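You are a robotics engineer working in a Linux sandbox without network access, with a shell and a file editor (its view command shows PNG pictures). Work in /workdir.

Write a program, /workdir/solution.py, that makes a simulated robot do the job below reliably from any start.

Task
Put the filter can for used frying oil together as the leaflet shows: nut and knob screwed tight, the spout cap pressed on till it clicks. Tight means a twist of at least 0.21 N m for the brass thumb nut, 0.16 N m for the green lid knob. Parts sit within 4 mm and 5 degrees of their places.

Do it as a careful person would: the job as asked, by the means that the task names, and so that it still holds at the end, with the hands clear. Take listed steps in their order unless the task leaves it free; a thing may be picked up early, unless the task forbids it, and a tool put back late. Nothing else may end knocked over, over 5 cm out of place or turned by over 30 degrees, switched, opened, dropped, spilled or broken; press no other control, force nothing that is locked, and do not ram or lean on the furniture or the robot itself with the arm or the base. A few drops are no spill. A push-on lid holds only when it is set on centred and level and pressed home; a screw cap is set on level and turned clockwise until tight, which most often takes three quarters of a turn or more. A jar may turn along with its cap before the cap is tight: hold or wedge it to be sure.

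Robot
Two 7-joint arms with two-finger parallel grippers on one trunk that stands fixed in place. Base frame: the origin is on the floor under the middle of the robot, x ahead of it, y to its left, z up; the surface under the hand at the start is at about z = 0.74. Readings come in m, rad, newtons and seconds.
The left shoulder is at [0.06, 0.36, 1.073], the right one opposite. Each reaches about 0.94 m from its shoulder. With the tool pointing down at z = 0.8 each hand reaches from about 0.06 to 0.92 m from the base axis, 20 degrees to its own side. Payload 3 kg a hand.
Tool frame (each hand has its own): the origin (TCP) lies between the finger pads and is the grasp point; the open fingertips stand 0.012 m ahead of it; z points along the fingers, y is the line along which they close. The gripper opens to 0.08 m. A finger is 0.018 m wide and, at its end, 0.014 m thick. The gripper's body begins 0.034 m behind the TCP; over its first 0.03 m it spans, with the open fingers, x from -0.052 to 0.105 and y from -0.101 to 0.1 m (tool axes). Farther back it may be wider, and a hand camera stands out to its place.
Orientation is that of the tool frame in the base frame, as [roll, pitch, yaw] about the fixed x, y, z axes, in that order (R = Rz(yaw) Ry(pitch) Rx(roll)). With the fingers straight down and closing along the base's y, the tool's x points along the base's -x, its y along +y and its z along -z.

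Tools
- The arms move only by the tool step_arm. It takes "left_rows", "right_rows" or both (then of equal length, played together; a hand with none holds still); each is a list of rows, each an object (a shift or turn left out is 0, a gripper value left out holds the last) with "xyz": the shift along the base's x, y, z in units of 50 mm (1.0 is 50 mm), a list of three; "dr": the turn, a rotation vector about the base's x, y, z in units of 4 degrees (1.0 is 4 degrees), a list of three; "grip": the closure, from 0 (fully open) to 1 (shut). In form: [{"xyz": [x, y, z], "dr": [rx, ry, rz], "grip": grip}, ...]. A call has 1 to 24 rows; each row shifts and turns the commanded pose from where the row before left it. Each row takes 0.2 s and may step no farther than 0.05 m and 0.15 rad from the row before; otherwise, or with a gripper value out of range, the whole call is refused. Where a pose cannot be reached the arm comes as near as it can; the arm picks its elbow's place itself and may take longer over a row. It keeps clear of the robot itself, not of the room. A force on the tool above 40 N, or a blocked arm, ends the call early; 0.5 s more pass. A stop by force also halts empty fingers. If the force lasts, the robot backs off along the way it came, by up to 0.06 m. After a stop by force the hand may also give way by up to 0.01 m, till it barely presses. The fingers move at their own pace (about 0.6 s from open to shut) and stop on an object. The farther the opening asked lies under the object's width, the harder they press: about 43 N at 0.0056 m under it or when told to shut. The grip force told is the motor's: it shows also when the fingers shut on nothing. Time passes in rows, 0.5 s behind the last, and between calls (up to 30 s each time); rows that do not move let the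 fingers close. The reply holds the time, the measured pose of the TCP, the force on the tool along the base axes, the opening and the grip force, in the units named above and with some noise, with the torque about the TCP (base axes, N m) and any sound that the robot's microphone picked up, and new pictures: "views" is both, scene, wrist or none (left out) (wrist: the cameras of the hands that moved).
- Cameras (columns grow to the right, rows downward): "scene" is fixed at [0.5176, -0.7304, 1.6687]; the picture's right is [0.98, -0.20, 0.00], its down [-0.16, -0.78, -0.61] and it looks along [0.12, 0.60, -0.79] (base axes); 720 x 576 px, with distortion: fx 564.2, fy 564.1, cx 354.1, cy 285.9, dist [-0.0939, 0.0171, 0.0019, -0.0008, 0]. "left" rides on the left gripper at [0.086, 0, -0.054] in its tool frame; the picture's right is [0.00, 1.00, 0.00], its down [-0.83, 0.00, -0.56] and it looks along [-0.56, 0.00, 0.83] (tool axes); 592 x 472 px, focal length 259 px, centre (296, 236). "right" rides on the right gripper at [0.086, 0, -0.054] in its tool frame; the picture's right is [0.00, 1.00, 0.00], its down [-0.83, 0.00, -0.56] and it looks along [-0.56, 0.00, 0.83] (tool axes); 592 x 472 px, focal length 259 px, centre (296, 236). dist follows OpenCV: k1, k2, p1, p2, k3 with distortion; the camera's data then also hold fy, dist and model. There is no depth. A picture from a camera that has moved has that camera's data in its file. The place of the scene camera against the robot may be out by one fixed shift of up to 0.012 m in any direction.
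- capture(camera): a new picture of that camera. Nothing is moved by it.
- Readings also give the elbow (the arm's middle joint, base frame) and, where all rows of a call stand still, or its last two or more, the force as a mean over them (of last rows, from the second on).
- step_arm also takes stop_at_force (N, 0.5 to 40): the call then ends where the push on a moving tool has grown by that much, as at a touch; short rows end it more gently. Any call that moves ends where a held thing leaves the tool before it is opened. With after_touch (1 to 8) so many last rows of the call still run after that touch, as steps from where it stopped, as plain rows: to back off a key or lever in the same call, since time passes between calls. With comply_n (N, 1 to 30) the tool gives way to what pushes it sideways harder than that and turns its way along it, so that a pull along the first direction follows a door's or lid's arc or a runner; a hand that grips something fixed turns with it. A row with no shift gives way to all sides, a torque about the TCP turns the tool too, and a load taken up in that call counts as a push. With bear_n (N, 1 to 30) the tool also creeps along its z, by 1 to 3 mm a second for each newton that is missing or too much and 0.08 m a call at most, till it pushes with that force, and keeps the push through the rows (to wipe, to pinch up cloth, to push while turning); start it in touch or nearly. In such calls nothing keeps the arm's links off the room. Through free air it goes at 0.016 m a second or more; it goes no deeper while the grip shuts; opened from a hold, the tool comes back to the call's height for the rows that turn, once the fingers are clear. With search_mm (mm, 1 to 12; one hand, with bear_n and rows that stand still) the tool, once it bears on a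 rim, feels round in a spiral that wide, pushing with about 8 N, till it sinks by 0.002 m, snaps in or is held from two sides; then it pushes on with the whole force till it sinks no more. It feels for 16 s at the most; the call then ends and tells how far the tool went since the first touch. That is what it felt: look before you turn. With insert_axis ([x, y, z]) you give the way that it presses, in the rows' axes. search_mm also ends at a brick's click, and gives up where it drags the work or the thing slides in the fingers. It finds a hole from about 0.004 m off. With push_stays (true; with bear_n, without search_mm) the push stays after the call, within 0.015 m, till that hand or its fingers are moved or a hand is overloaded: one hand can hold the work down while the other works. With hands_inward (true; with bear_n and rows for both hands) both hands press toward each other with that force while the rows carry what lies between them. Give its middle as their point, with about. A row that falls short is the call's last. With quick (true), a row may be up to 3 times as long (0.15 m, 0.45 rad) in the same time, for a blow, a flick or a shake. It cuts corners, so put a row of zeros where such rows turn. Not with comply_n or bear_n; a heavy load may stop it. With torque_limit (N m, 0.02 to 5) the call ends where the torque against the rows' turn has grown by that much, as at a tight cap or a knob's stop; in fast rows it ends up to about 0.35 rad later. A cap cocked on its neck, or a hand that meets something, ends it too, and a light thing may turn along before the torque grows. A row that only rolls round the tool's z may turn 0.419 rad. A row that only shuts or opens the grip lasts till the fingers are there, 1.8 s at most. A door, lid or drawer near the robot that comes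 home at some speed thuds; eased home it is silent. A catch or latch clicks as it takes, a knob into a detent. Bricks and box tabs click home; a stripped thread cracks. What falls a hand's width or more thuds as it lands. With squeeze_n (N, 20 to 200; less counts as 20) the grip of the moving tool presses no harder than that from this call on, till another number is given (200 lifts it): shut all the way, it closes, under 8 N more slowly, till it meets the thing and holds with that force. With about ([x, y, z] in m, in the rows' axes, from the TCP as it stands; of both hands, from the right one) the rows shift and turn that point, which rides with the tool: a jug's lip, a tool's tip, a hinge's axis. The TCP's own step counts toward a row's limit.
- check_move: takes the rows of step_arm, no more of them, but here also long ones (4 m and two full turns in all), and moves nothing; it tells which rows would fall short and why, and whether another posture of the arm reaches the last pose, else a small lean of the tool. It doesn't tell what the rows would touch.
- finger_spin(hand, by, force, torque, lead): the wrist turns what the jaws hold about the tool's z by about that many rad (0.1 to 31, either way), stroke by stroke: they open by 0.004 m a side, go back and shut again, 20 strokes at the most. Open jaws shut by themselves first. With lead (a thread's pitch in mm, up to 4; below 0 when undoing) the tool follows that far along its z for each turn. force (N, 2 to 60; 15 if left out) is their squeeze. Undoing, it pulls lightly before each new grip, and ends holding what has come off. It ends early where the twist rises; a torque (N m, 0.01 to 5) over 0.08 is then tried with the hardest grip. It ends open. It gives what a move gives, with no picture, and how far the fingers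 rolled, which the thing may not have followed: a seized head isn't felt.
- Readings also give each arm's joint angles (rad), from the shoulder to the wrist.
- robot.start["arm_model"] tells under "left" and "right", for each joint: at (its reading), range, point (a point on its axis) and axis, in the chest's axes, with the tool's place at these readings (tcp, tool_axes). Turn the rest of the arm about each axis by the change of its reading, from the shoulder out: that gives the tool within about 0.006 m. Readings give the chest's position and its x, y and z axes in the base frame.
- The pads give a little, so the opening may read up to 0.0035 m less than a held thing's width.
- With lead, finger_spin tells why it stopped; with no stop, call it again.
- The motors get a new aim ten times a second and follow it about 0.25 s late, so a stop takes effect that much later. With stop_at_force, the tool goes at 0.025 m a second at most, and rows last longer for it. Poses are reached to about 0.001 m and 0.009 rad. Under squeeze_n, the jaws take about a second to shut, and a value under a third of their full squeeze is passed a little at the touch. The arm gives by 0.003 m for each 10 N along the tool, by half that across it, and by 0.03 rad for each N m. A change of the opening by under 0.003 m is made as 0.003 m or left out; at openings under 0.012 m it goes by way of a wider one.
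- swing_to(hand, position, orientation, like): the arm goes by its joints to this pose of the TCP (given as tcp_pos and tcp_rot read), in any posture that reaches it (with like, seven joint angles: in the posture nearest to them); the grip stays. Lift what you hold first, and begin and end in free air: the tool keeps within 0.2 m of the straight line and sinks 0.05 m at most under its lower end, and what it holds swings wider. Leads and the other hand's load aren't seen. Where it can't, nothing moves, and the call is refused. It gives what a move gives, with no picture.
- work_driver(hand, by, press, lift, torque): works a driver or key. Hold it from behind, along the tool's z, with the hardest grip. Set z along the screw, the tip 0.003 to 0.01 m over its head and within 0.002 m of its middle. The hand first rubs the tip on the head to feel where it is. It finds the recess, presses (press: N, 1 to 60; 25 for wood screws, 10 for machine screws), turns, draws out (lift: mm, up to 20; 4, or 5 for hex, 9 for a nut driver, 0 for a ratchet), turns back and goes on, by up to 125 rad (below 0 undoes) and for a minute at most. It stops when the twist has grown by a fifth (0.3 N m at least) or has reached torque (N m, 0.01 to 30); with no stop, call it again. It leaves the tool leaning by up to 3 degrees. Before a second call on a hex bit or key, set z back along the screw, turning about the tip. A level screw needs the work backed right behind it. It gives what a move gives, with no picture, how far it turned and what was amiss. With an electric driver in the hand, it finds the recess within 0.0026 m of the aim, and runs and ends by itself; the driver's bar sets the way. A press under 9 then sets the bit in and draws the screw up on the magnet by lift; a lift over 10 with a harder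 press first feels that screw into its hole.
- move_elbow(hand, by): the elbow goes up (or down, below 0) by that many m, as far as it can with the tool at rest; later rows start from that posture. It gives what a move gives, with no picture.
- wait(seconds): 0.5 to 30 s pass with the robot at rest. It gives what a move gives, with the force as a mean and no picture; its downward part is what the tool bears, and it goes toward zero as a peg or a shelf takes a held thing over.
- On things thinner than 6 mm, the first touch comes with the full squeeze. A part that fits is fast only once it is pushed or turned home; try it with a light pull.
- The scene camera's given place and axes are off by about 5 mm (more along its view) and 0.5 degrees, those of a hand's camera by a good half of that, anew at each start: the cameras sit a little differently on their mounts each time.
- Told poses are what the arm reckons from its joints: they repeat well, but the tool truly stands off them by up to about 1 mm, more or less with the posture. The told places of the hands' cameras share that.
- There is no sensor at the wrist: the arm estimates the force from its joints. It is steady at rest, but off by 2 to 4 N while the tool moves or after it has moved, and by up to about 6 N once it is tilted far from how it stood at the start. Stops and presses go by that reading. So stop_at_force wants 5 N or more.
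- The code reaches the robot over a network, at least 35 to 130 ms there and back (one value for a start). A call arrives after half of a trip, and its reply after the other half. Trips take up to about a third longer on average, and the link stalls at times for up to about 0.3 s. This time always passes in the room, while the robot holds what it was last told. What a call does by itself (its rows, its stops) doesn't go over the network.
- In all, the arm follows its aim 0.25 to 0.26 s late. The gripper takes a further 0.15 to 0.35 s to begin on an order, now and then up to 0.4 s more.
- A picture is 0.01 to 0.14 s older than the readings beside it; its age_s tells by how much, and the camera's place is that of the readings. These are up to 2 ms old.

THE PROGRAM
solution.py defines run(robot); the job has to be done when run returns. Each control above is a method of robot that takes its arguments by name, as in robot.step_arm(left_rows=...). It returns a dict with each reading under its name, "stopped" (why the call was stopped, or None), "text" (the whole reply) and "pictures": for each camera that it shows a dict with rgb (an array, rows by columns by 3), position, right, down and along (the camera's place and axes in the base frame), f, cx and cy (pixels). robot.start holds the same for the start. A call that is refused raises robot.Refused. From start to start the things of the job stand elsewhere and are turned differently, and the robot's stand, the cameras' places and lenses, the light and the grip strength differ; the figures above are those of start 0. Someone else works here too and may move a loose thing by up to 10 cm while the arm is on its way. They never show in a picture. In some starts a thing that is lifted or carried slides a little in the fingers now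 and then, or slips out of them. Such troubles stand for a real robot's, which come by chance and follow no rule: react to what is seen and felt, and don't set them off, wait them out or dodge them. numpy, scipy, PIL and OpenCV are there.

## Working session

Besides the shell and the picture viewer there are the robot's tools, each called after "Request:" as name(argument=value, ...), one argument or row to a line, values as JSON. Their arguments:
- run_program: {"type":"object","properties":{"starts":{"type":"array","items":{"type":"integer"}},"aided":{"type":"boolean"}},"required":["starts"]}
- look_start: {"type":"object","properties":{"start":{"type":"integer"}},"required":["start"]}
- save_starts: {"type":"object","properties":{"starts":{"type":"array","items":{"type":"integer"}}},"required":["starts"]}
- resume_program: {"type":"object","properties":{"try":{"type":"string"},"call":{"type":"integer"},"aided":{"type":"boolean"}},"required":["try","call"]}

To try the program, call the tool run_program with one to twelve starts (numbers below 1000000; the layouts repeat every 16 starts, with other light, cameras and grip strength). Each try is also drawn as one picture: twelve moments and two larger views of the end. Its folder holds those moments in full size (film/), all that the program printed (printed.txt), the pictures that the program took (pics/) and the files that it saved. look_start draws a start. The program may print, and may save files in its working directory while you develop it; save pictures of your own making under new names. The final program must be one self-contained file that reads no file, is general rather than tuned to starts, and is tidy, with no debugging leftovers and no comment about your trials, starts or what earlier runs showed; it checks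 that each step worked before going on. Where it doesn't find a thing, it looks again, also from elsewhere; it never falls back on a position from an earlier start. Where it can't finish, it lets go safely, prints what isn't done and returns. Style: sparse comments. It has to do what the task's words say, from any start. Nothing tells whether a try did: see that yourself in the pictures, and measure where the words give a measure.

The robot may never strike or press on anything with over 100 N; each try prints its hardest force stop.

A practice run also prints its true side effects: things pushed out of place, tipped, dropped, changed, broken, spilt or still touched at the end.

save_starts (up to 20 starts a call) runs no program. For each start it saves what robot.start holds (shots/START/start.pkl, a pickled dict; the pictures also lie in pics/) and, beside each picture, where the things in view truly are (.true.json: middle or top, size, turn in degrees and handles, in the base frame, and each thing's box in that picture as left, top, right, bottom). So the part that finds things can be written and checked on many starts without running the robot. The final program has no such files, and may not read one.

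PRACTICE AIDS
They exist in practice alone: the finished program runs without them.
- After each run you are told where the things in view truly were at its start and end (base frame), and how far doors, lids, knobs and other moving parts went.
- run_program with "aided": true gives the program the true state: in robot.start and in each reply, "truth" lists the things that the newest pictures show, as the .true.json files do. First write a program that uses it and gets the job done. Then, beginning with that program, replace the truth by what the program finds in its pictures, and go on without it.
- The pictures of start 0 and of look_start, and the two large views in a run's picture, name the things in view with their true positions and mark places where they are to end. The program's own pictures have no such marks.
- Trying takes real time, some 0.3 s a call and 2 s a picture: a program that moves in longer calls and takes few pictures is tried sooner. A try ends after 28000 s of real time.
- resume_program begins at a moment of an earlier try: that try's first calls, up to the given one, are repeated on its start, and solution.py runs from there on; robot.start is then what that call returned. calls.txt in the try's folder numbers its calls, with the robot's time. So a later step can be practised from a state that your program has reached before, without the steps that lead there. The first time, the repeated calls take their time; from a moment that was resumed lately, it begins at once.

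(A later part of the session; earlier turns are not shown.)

View /workdir/w/sc1.png

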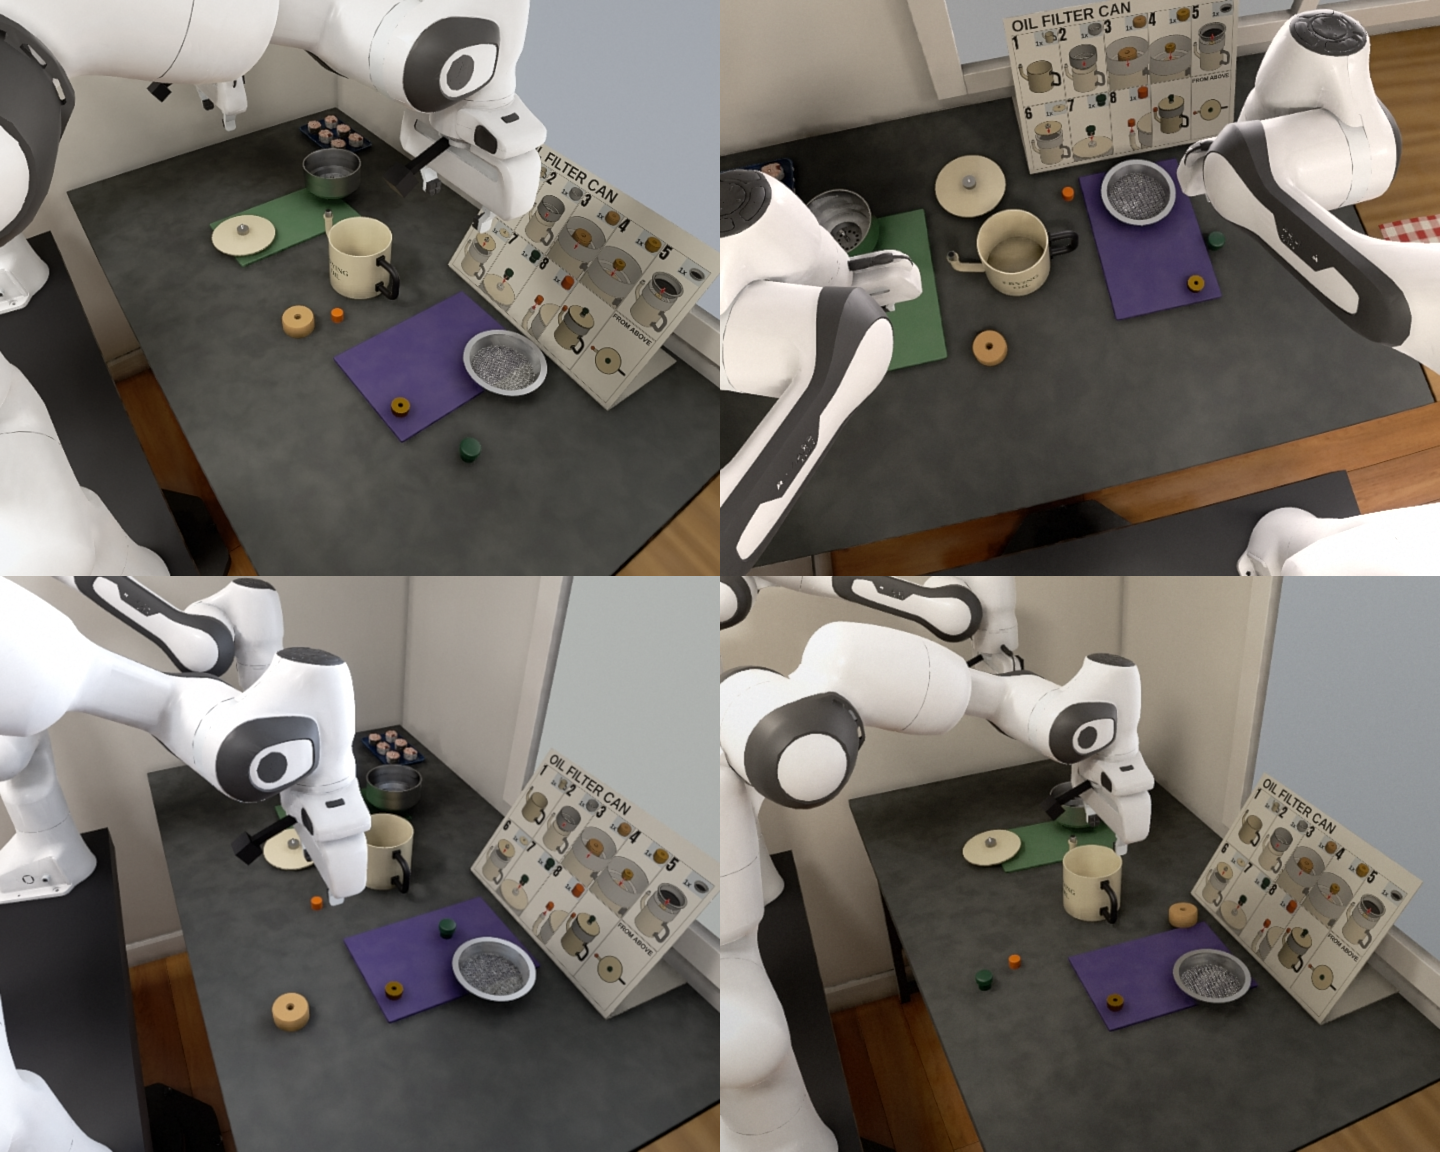

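View /workdir/w/sc2.png

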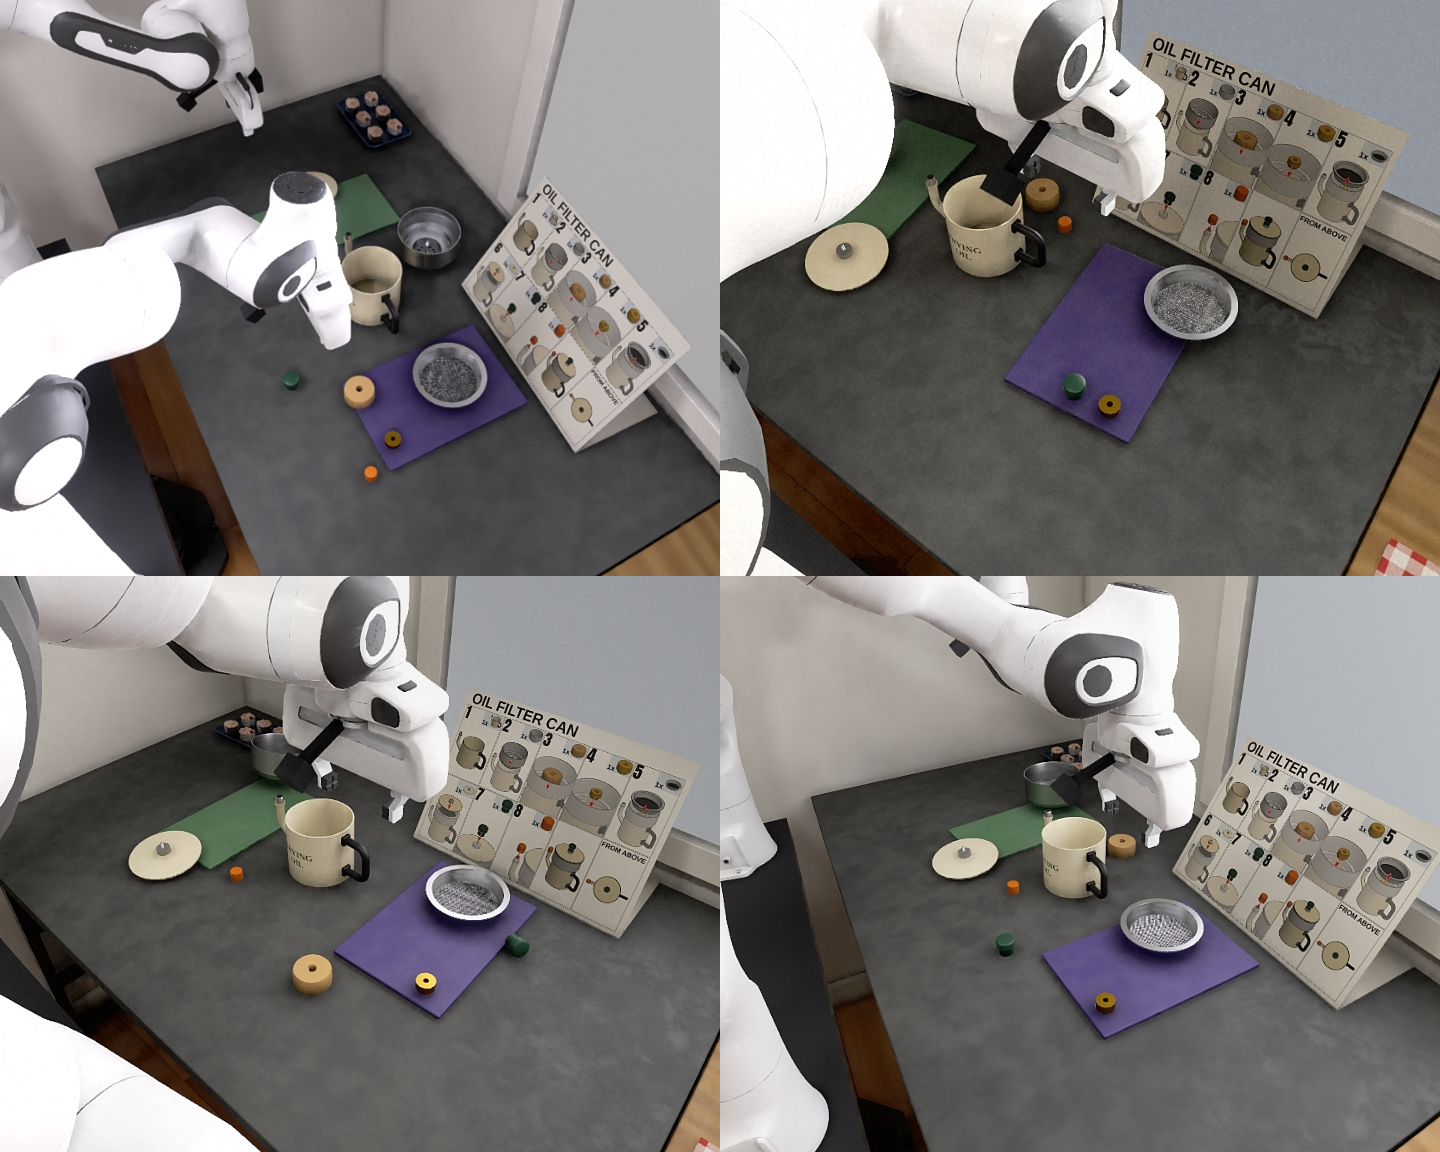

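View /workdir/w/sc3.png

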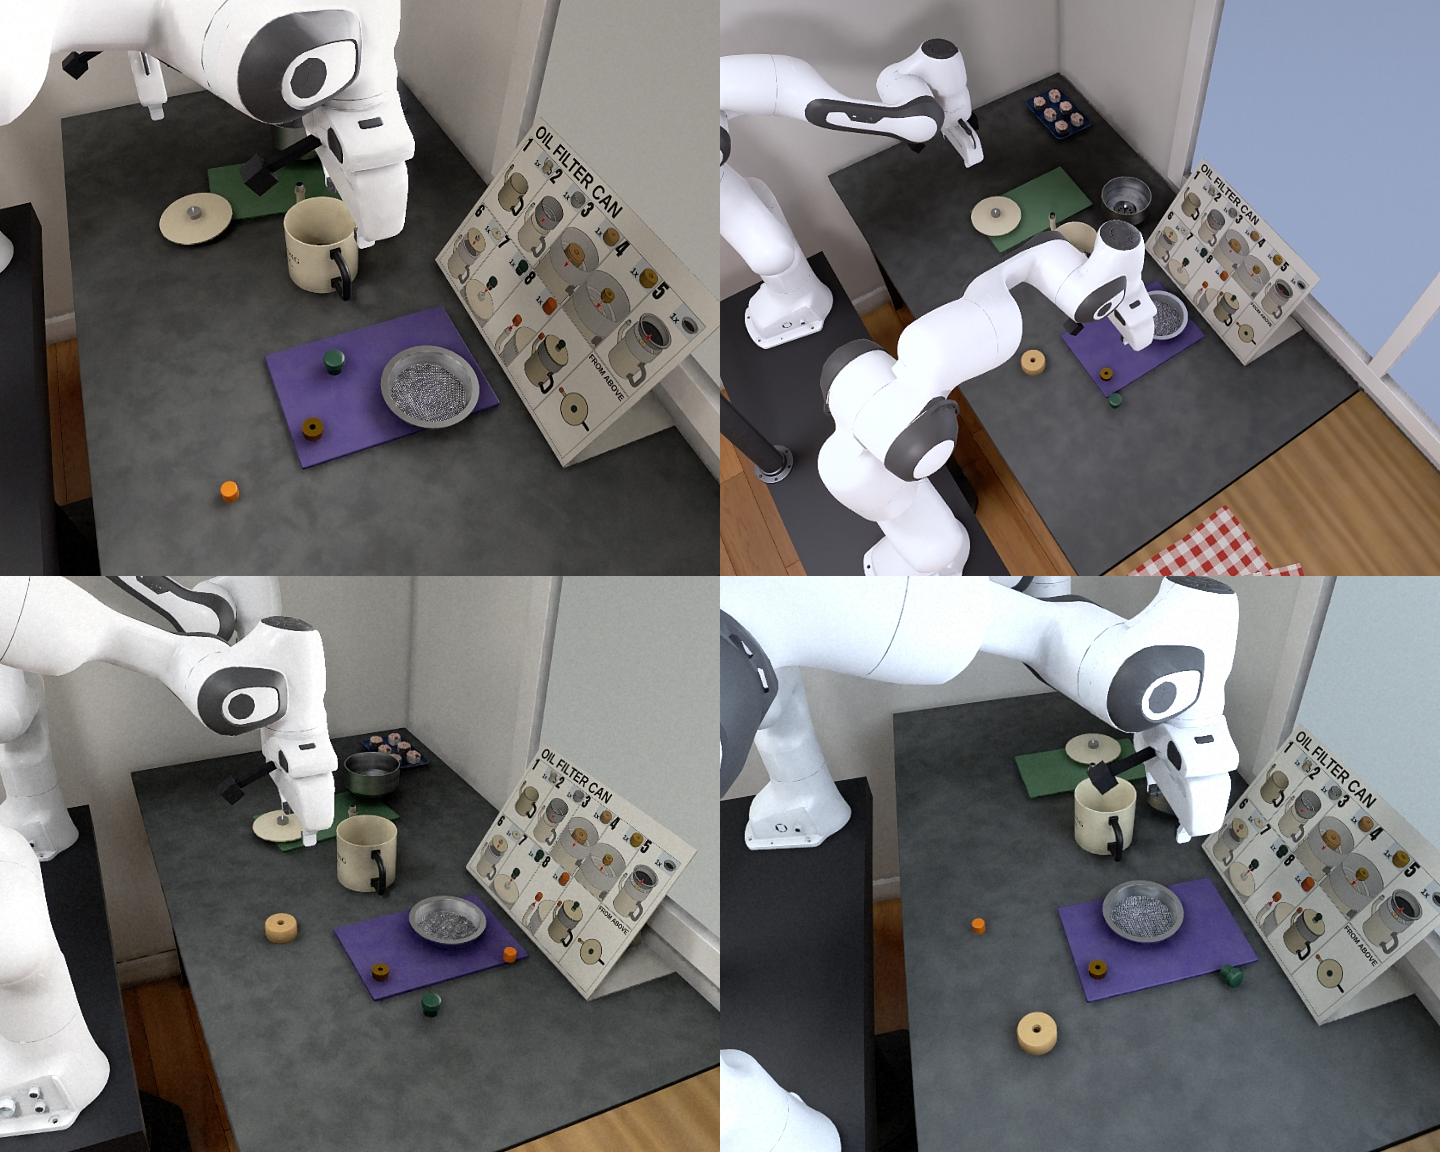

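```bash
cd /workdir; cat > w/lib0.py <<'EOF'
import numpy as np, cv2, pickle
from scipy.spatial.transform import Rotation as Rot

DOWN = np.diag([-1.0, 1.0, -1.0])
def rz(a): return Rot.from_rotvec([0, 0, a]).as_matrix()
def ry(a): return Rot.from_rotvec([0, a, 0]).as_matrix()
def rx(a): return Rot.from_rotvec([a, 0, 0]).as_matrix()
CAM_P = np.array([0.086, 0, -0.054]); CAM_A = np.array([-0.562, 0, 0.827])

class Bot:
    def __init__(s, robot):
        s.r = robot; s.last = robot.start; s.n = 0
    def pose(s, h):
        return np.array(s.last[h + '_tcp_pos']), Rot.from_euler('xyz', s.last[h + '_tcp_rot']).as_matrix()
    def rows(s, h, p, R, step=0.04, turn=0.14):
        p0, R0 = s.pose(h)
        d = np.array(p) - p0; w = Rot.from_matrix(R @ R0.T).as_rotvec()
        n = max(1, int(np.ceil(max(np.linalg.norm(d) / step, np.linalg.norm(w) / turn))))
        return [dict(xyz=(d / n / 0.05).tolist(), dr=(np.degrees(w) / n / 4).tolist()) for _ in range(n)]
    def go(s, h, p, R, step=0.04, turn=0.14, **kw):
        rows = s.rows(h, p, R, step, turn)
        for i in range(0, len(rows), 24):
            s.last = s.r.step_arm(**{h + '_rows': rows[i:i + 24]}, **kw)
            if s.last['stopped']: print('stopped', s.last['stopped']); break
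        e = s.pose(h)[0] - p
        if np.linalg.norm(e) > 0.003: print('off', e)
        return s.last
    def snap(s, h, name):
        r = s.r.capture(camera=h)
        pic = r['pictures'][h]
        pickle.dump((pic, r.get('truth'), s.pose(h) if h != 'scene' else None), open(name + '.pkl', 'wb'))
        return r
    def view(s, h, target, dist, yaw=0, pitch=0):
        R = rz(yaw) @ ry(-pitch) @ DOWN
        p = np.array(target) - R @ CAM_A * dist - R @ CAM_P
        return s.go(h, p, R)
EOF
cp w/lib0.py solution.py; cat >> solution.py <<'EOF'

def run(robot):
    b = Bot(robot)
    print(robot.start.get('truth'))
    for i, y in enumerate([-0.21, -0.32, -0.43]):
        b.view('right', [0.9, y, 0.93], 0.19, 0, np.radians(28))
        r = b.snap('right', f'leafA{i}')
    print(r.keys(), r['text'])
    for i, y in enumerate([-0.43, -0.32, -0.21]):
        b.view('right', [0.865, y, 0.82], 0.20, 0, np.radians(20))
        b.snap('right', f'leafB{i}')
    b.view('right', [0.577, -0.451, 0.755], 0.3, 0, 0)
    b.view('right', [0.577, -0.451, 0.755], 0.15, 0, 0); b.snap('right', 'knob')
    b.view('right', [0.535, -0.333, 0.757], 0.15, 0, 0); b.snap('right', 'nut')
    b.view('right', [0.73, -0.366, 0.761], 0.17, 0, 0); b.snap('right', 'sieve')
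    b.view('right', [0.52, -0.09, 0.755], 0.15, 0, 0); b.snap('right', 'cart')
    b.go('right', [0.5, -0.3, 1.05], DOWN)
    b.view('left', [0.52, 0.208, 0.766], 0.17, 0, 0); b.snap('left', 'lid')
    b.view('left', [0.773, 0.249, 0.80], 0.25, 0, 0)
    b.view('left', [0.773, 0.249, 0.78], 0.22, 0, np.radians(-20)); b.snap('left', 'bowl')
    b.view('left', [0.661, 0.0, 0.84], 0.25, 0, 0); b.snap('left', 'can')
    b.view('left', [0.661, 0.07, 0.85], 0.14, 0, 0); b.snap('left', 'spout')
    b.view('left', [0.661, 0.0, 0.84], 0.25, 0, 0)
    b.view('left', [0.661, -0.02, 0.80], 0.28, 0, np.radians(30)); b.snap('left', 'canside')
EOF
```

```text
(no output)
```

Request:
run_program(
  starts=[4],
  aided=true,
)

```text
start 4: the program ran to its end; ended at 34 s after 34 calls; force stops 0; side effects: none; picture: runs/002_start4/film.png
truly, at the start (base frame, m): cream oil can middle [0.661, -0.034, 0.795], turned -87.0 degrees; filter bowl middle [0.773, 0.249, 0.788], turned 44.0 degrees; filter cartridge middle [0.494, -0.078, 0.754], turned 89.0 degrees; mesh sieve middle [0.73, -0.366, 0.761], turned 3.0 degrees; oil can lid middle [0.52, 0.208, 0.766], turned 164.0 degrees; brass thumb nut middle [0.535, -0.333, 0.757], turned 90.0 degrees; green lid knob middle [0.577, -0.451, 0.755], turned 129.0 degrees; spout cap middle [0.564, -0.1, 0.749], turned -159.0 degrees; green drying board middle [0.626, 0.215, 0.744], turned -89.0 degrees; purple drying board middle [0.655, -0.278, 0.744], turned -90.0 degrees; filter can leaflet middle [0.924, -0.316, 0.873], turned -92.0 degrees
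truly, at the end (base frame, m): cream oil can middle [0.661, -0.034, 0.795], turned -87.0 degrees; filter bowl middle [0.773, 0.249, 0.788], turned 44.0 degrees; filter cartridge middle [0.494, -0.078, 0.754], turned 89.0 degrees; mesh sieve middle [0.73, -0.366, 0.761], turned 3.0 degrees; oil can lid middle [0.52, 0.208, 0.766], turned 164.0 degrees; brass thumb nut middle [0.535, -0.333, 0.757], turned 90.0 degrees; green lid knob middle [0.577, -0.451, 0.755], turned 129.0 degrees; spout cap middle [0.564, -0.1, 0.749], turned -159.0 degrees; green drying board middle [0.626, 0.215, 0.744], turned -89.0 degrees; purple drying board middle [0.655, -0.278, 0.744], turned -90.0 degrees
[{'name': 'cream oil can', 'centre': [0.661, -0.034, 0.795], 'size': [0.232, 0.12, 0.11], 'yaw': -87.0, 'tilt': 0, 'foot_top_z': [0.74, 0.85]}, {'name': 'filter bowl', 'centre': [0.773, 0.249, 0.788], 'size': [0.133, 0.133, 0.08], 'yaw': 44.0, 'tilt': 0, 'foot_top_z': [0.748, 0.828]}, {'name': 'filter cartridge', 'centre': [0.494, -0.078, 0.754], 'size': [0.058, 0.058, 0.028], 'yaw': 89.0, 'tilt': 0, 'foot_top_z': [0.74, 0.768]}, {'name': 'mesh sieve', 'centre': [0.73, -0.366, 0.761], 'size': [0.14, 0.14, 0.027], 'yaw': 3.0, 'tilt': 0, 'foot_top_z': [0.748, 0.775]}, {'name': 'oil can lid', 'centre': [0.52, 0.208, 0.766], 'size': [0.136, 0.136, 0.037], 'yaw': 164.0, 'tilt': 0, 'foot_top_z': [0.748, 0.785]}, {'name': 'brass thumb nut', 'centre': [0.535, -0.333, 0.757], 'size': [0.03, 0.03, 0.018], 'yaw': 90.0, 'tilt': 0, 'foot_top_z': [0.748, 0.766]}, {'name': 'green lid knob', 'centre': [0.577, -0.451, 0.755], 'size': [0.032, 0.032, 0.03], 'yaw': 129.0, 'tilt': 0, 'foot_top_z': [0.74, 0.77]}, {'name': 'spout cap', 'centre': [0.564, -0.1, 0.749], 'size': [0.022, 0.022, 0.018], 'yaw': -159.0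, 'tilt': 0, 'foot_top_z': [0.74, 0.758]}, {'name': 'green drying board', 'centre': [0.626, 0.215, 0.744], 'size': [0.17, 0.3, 0.008], 'yaw': -89.0, 'tilt': 0, 'foot_top_z': [0.74, 0.748]}, {'name': 'purple drying board', 'centre': [0.655, -0.278, 0.744], 'size': [0.2, 0.3, 0.008], 'yaw': -90.0, 'tilt': 0, 'foot_top_z': [0.74, 0.748]}, {'name': 'filter can leaflet', 'centre': [0.924, -0.316, 0.873], 'size': [0.42, 0.193, 0.265], 'yaw': -92.0, 'tilt': 0, 'foot_top_z': [0.74, 1.005]}]
dict_keys(['stopped', 'text', 'taken', 'truth', 'pictures']) taken
```

```bash
cd /workdir; ls -R runs/002_start4 | head -70; python3 -c "
import cv2,numpy as np,pickle
def L(n): return pickle.load(open('runs/002_start4/'+n+'.pkl','rb'))[0]['rgb'][:,:,::-1]
a=np.hstack([L('leafA%d'%i)[::-1,::-1] for i in range(3)]); b=np.hstack([L('leafB%d'%i)[::-1,::-1] for i in (2,1,0)])
cv2.imwrite('w/a.png',np.vstack([a,b]))
a=np.hstack([L(n) for n in ['knob','nut','sieve']]); b=np.hstack([L(n) for n in ['cart','lid','bowl']]);c=np.hstack([L(n) for n in ['can','spout','canside']])
cv2.imwrite('w/b.png',np.vstack([a,b,c]))
"
```

```text
runs/002_start4:
bowl.pkl
calls.txt
can.pkl
canside.pkl
cart.pkl
film
film.png
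knob.pkl
leafA0.pkl
leafA1.pkl
leafA2.pkl
leafB0.pkl
leafB1.pkl
leafB2.pkl
lid.pkl
nut.pkl
pics
printed.txt
sieve.pkl
solution.py
spout.pkl

runs/002_start4/film:
00_0s.png
01_6s.png
02_6s.png
03_12s.png
04_12s.png
05_17s.png
06_17s.png
07_23s.png
08_23s.png
09_29s.png
10_29s.png
11_34s.png

runs/002_start4/pics:
000_left.json
000_left.png
000_right.json
000_right.png
000_scene.json
000_scene.png
002_right.json
002_right.png
004_right.json
004_right.png
006_right.json
006_right.png
009_right.json
009_right.png
011_right.json
011_right.png
013_right.json
013_right.png
017_right.json
017_right.png
019_right.json
019_right.png
022_right.json
022_right.png
024_right.json
024_right.png
028_left.json
028_left.png
031_left.json
031_left.png
034_left.json
034_left.png
```

View /workdir/w/a.png

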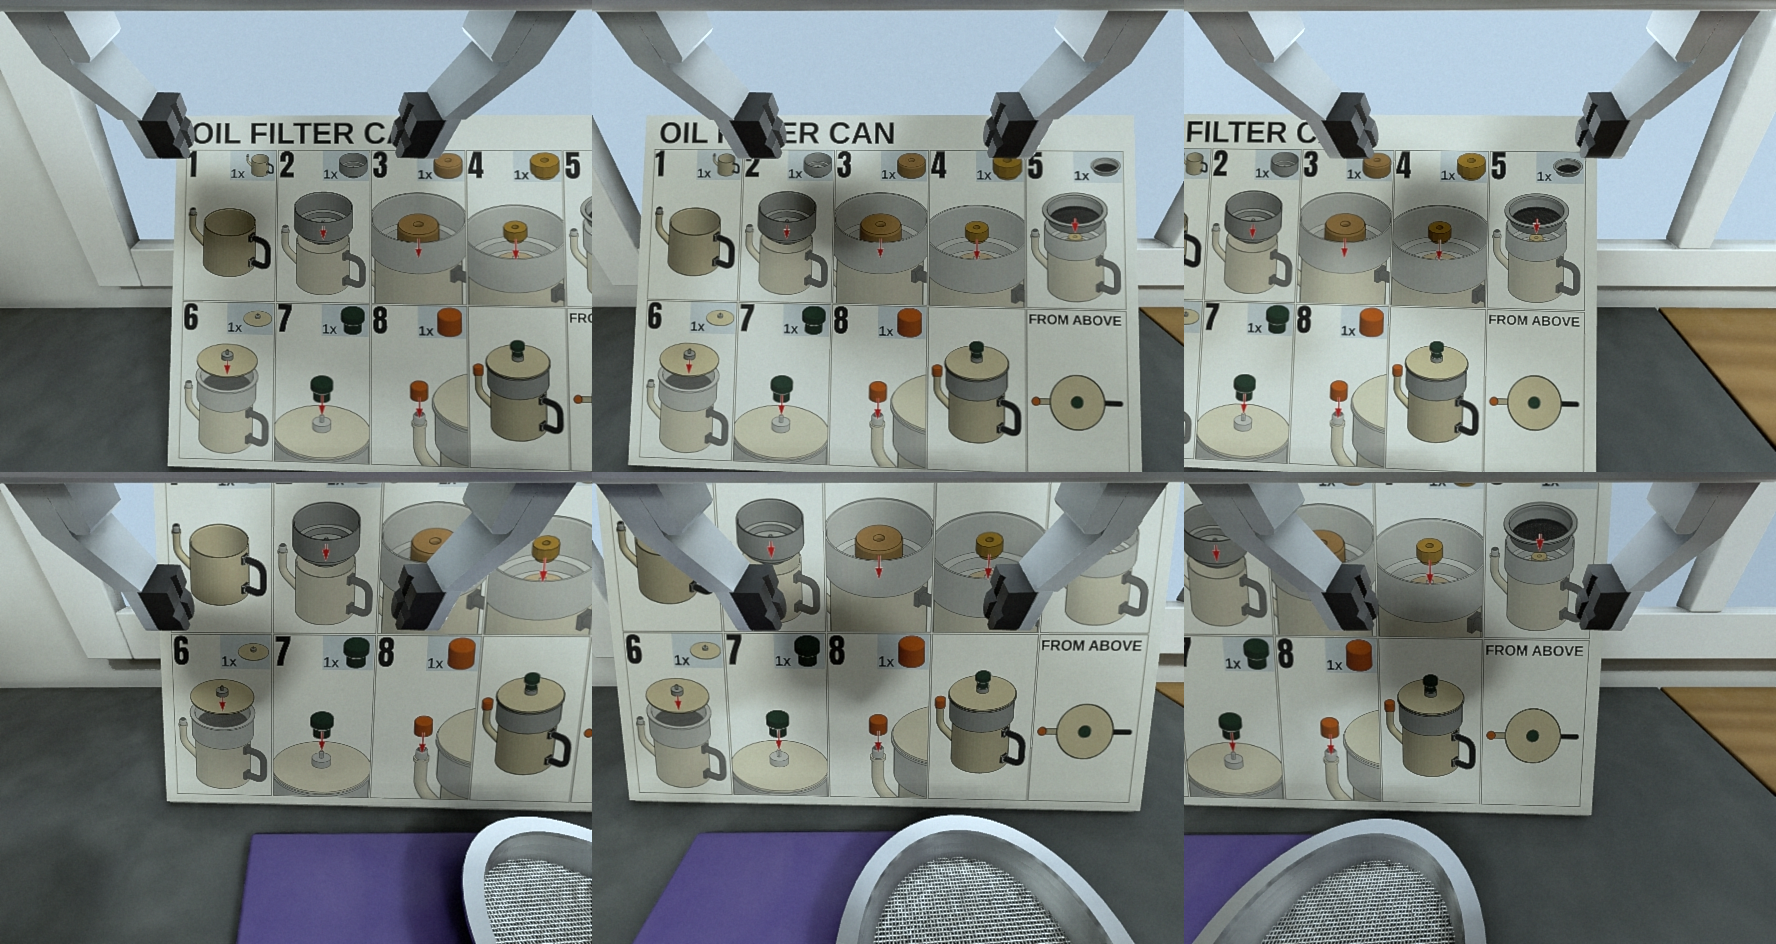

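View /workdir/w/b.png

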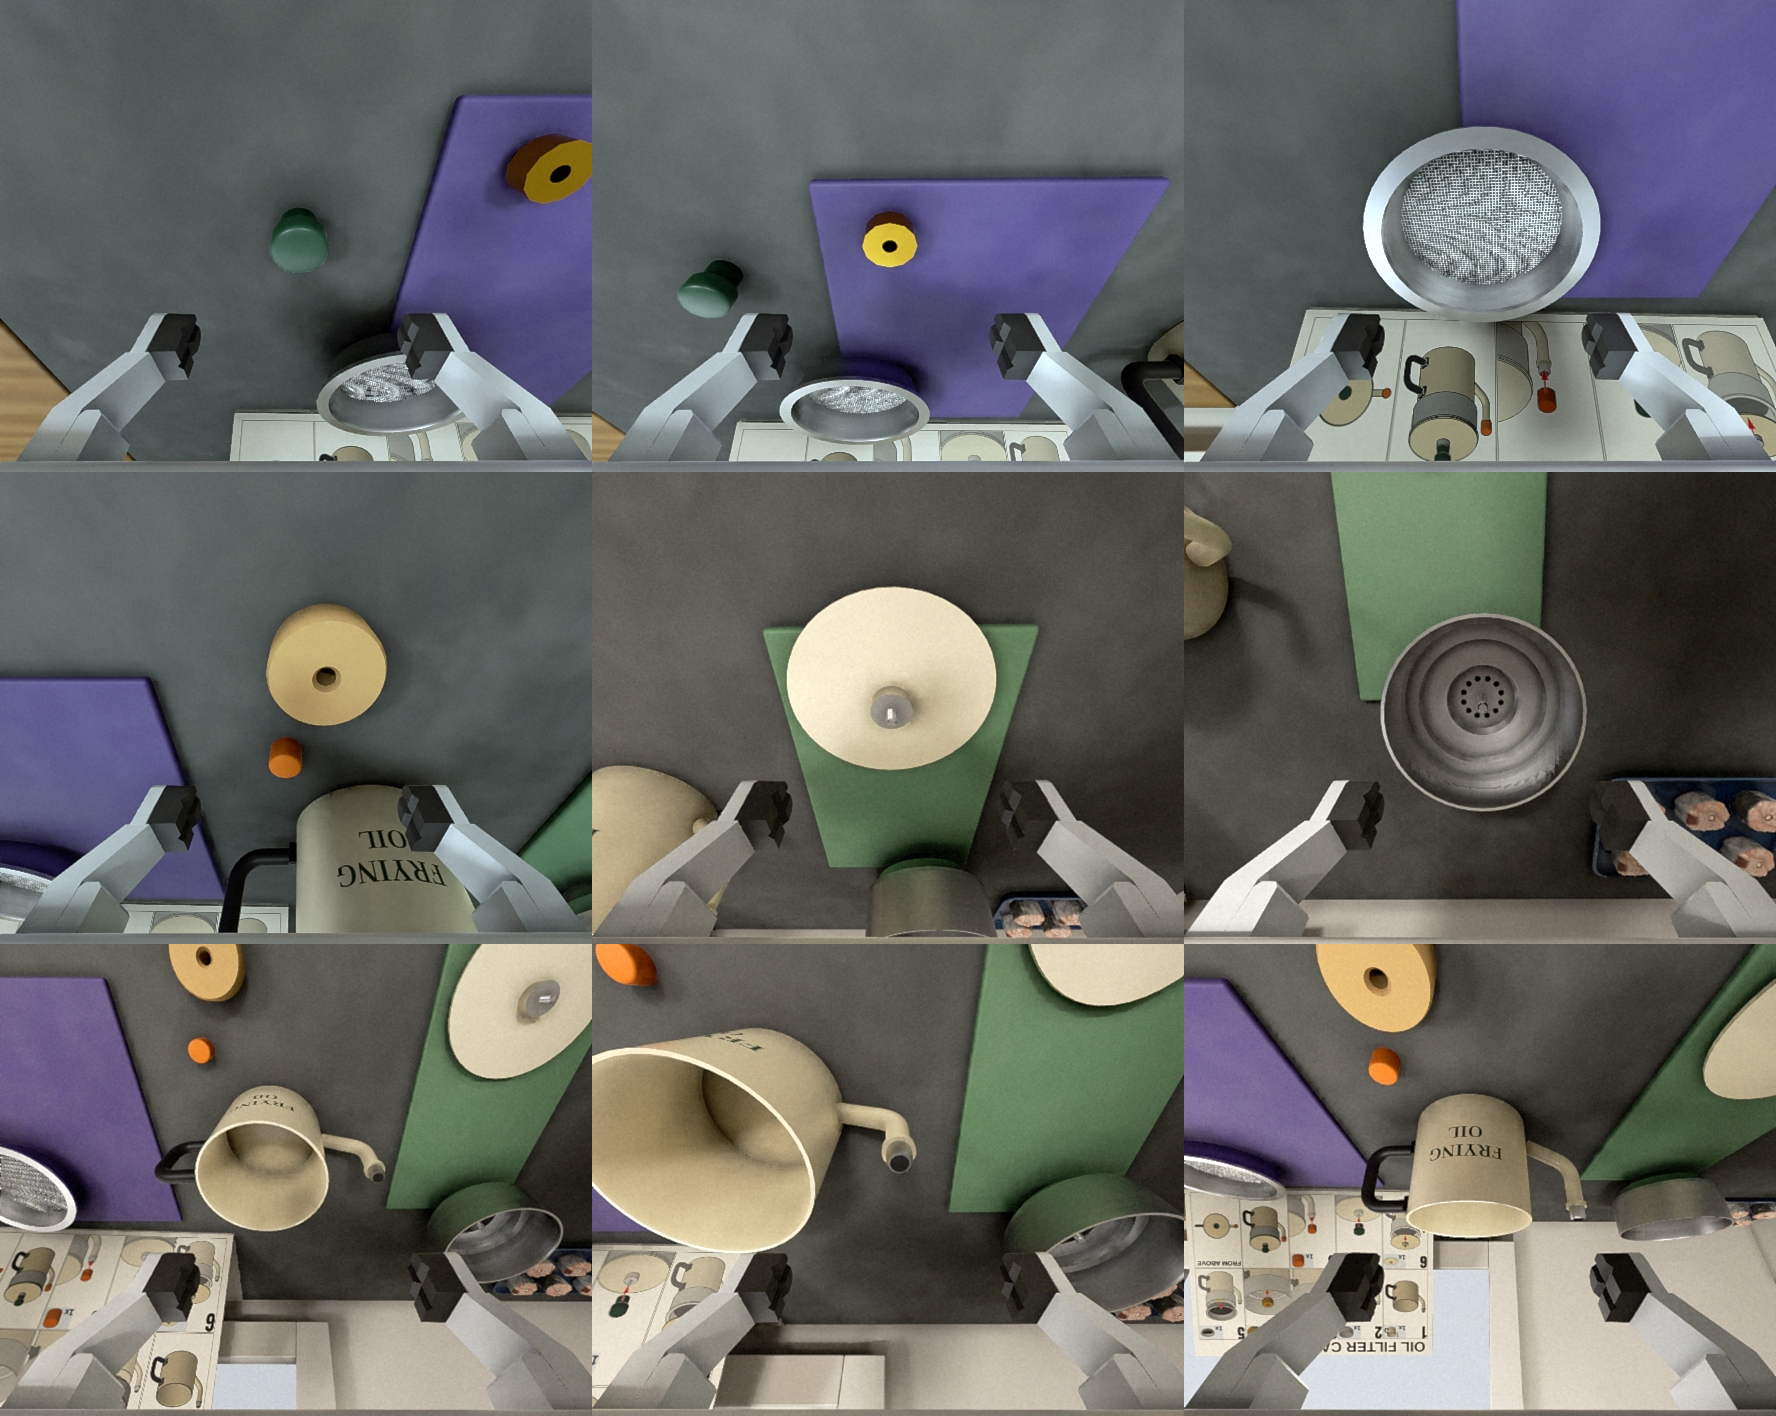

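```bash
cd /workdir; cat runs/002_start4/calls.txt | head -8; cp w/lib0.py solution.py; cat >> solution.py <<'EOF'

def run(robot):
    b = Bot(robot)
    D = np.radians
    def shot(h, name, tgt, dist, yaw, pitch):
        b.view(h, tgt, dist, D(yaw), D(pitch)); b.snap(h, name)
        print(name, b.pose(h)[0].round(3), b.last[h + '_joint angles'], b.last[h + '_elbow'])
    # bowl
    shot('left', 'bowl_hi', [0.773, 0.249, 0.80], 0.3, 0, 0)
    shot('left', 'bowl_top', [0.773, 0.249, 0.83], 0.16, 0, -33)
    shot('left', 'bowl_34', [0.773, 0.249, 0.83], 0.135, 0, 0)
    shot('left', 'bowl_20', [0.773, 0.249, 0.83], 0.135, 0, -12)
    b.view('left', [0.773, 0.249, 0.80], 0.3, 0, 0)
    shot('left', 'bowl_side', [0.773, 0.249, 0.79], 0.20, 0, 35)
    b.view('left', [0.72, 0.249, 0.80], 0.3, 0, 20)
    shot('left', 'spout_hi', [0.655, 0.07, 0.85], 0.2, 0, 10)
    shot('left', 'spout_side', [0.655, 0.06, 0.83], 0.15, 0, 40)
    shot('left', 'spout_hi2', [0.655, 0.07, 0.85], 0.2, 0, 10)
    shot('left', 'lid_hi', [0.52, 0.208, 0.77], 0.25, 0, 0)
    shot('left', 'lid_near', [0.52, 0.208, 0.77], 0.13, 0, 0)
    shot('left', 'lid_side', [0.52, 0.208, 0.78], 0.14, 0, 35)
    b.go('left', [0.45, 0.35, 1.0], DOWN)
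    shot('right', 'knob_hi', [0.577, -0.451, 0.755], 0.25, 0, 0)
    shot('right', 'knob_side', [0.577, -0.451, 0.775], 0.13, 0, 35)
    shot('right', 'sieve_side', [0.73, -0.366, 0.775], 0.2, 0, 38)
    shot('right', 'sieve_hi', [0.73, -0.366, 0.775], 0.25, 0, 0)
    shot('right', 'sieve_top', [0.73, -0.366, 0.775], 0.16, 0, -33)
    shot('right', 'cart_hi', [0.5, -0.09, 0.76], 0.25, 0, 0)
    shot('right', 'cart_side', [0.5, -0.09, 0.78], 0.15, 0, 30)
EOF
```

```text
1 2.0 s step_arm
2 2.0 s capture
3 3.3 s step_arm
4 3.4 s capture
5 4.5 s step_arm
6 4.6 s capture
7 5.7 s step_arm
8 5.8 s capture
```

Request:
run_program(
  starts=[4],
  aided=true,
)

```text
start 4: the program ran to its end; ended at 42 s after 39 calls; force stops 0; side effects: none; picture: runs/003_start4/film.png
truly, at the start (base frame, m): cream oil can middle [0.661, -0.034, 0.795], turned -87.0 degrees; filter bowl middle [0.773, 0.249, 0.788], turned 44.0 degrees; filter cartridge middle [0.494, -0.078, 0.754], turned 89.0 degrees; mesh sieve middle [0.73, -0.366, 0.761], turned 3.0 degrees; oil can lid middle [0.52, 0.208, 0.766], turned 164.0 degrees; brass thumb nut middle [0.535, -0.333, 0.757], turned 90.0 degrees; green lid knob middle [0.577, -0.451, 0.755], turned 129.0 degrees; spout cap middle [0.564, -0.1, 0.749], turned -159.0 degrees; green drying board middle [0.626, 0.215, 0.744], turned -89.0 degrees; purple drying board middle [0.655, -0.278, 0.744], turned -90.0 degrees; filter can leaflet middle [0.924, -0.316, 0.873], turned -92.0 degrees
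truly, at the end (base frame, m): cream oil can middle [0.741, -0.019, 0.795], turned -90.0 degrees; filter bowl middle [0.773, 0.249, 0.788], turned 44.0 degrees; filter cartridge middle [0.494, -0.078, 0.754], turned 89.0 degrees; mesh sieve middle [0.73, -0.366, 0.761], turned 3.0 degrees; oil can lid middle [0.52, 0.208, 0.766], turned 164.0 degrees; brass thumb nut middle [0.535, -0.333, 0.757], turned 90.0 degrees; green lid knob middle [0.577, -0.451, 0.755], turned 129.0 degrees; spout cap middle [0.564, -0.1, 0.749], turned -159.0 degrees; purple drying board middle [0.655, -0.278, 0.744], turned -90.0 degrees; green drying board middle [0.626, 0.215, 0.744], turned -89.0 degrees
bowl_hi [0.692 0.249 0.994] [0.166, 0.354, 0.01, 1.792, -0.003, 0.998, 0.175] [0.2441, 0.3279, 1.341]
off [-0.04116854 -0.0008      0.03158034]
bowl_top [0.771 0.248 0.929] [0.134, 1.171, 0.021, 0.525, 0.031, 1.824, 0.147] [0.38, 0.3149, 1.1202]
bowl_34 [0.784 0.249 0.888] [0.152, 0.777, -0.002, 1.386, 0.005, 0.984, 0.15] [0.337, 0.318, 1.2412]
bowl_20 [0.795 0.249 0.885] [0.136, 1.007, 0.01, 0.946, 0.024, 1.389, 0.138] [0.3681, 0.3171, 1.172]
bowl_side [0.688 0.249 0.866] [0.51, 0.532, -0.379, 2.234, -0.279, -0.201, 0.525] [0.2719, 0.2758, 1.306]
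off [ 0.04481025 -0.0121      0.01920055]
spout_hi [0.61  0.07  0.955] [0.887, 0.312, -0.4, 2.049, 0.058, 0.649, 0.469] [0.192, 0.2491, 1.3501]
spout_side [0.611 0.061 0.885] [1.372, 0.642, -0.885, 2.274, -0.276, -0.138, 1.026] [0.168, 0.146, 1.295]
spout_hi2 [0.61  0.07  0.955] [0.803, 0.302, -0.314, 2.049, 0.009, 0.651, 0.501] [0.1961, 0.2561, 1.3508]
lid_hi [0.466 0.208 0.923] [0.719, -0.091, -0.367, 2.609, -0.054, 0.618, 0.398] [0.1151, 0.3509, 1.3951]
lid_near [0.533 0.208 0.823] [0.679, 0.339, -0.335, 2.398, 0.264, 0.436, 0.124] [0.216, 0.2689, 1.345]
lid_side [0.491 0.208 0.835] [1.016, 0.412, -0.494, 2.777, 0.29, -0.534, 0.321] [0.195, 0.217, 1.3339]
knob_hi [ 0.522 -0.451  0.907] [-0.087, 0.049, -0.106, 2.494, 0.012, 0.597, -0.206] [0.1558, -0.3771, 1.3851]
knob_side [ 0.557 -0.452  0.826] [-1.004, 0.627, 0.876, 2.602, 0.503, -0.564, -0.89] [0.2362, -0.5179, 1.2979]
sieve_side [ 0.641 -0.365  0.846] [-0.602, 0.646, 0.761, 2.353, 0.74, -0.552, -0.895] [0.2882, -0.4482, 1.289]
sieve_hi [ 0.676 -0.366  0.928] [0.707, 0.499, -0.775, 1.943, 0.449, 0.873, -0.304] [0.252, -0.272, 1.3221]
off [-0.01276854 -0.0002      0.01118034]
sieve_top [ 0.757 -0.366  0.854] [0.141, 1.323, -0.524, 0.506, 0.464, 1.874, -0.117] [0.386, -0.355, 1.0809]
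cart_hi [ 0.445 -0.09   0.913] [1.302, 0.045, -0.684, 2.491, 0.045, 0.616, 0.586] [0.1311, -0.2989, 1.3858]
cart_side [ 0.466 -0.09   0.841] [1.665, 0.51, -1.011, 2.649, -0.302, -0.195, 1.108] [0.1108, -0.1622, 1.3281]
```

```bash
cd /workdir; cat > w/mont.py <<'EOF'
import sys,cv2,numpy as np,pickle
def L(run,n): return pickle.load(open(f'{run}/{n}.pkl','rb'))
def mont(ims,cols,out='w/a.png'):
    h=max(i.shape[0] for i in ims);w=max(i.shape[1] for i in ims)
    rows=-(-len(ims)//cols); M=np.zeros((rows*h,cols*w,3),np.uint8)
    for k,i in enumerate(ims): M[k//cols*h:k//cols*h+i.shape[0],k%cols*w:k%cols*w+i.shape[1]]=i
    cv2.imwrite(out,M[:,:,::-1])
EOF
python3 -c "
import sys; sys.path.insert(0,'w')
from mont import *
r='runs/003_start4'
def C(n,s=2): 
    im=L(r,n)[0]['rgb'][236-140:236+140,296-150:296+150][::-1,::-1]
    return cv2.resize(im,None,fx=s,fy=s,interpolation=cv2.INTER_CUBIC)
mont([C(n) for n in ['bowl_top','bowl_34','bowl_20','bowl_side','spout_side','lid_near','lid_side','knob_side','sieve_side']],3)
"
```

```text
(no output)
```

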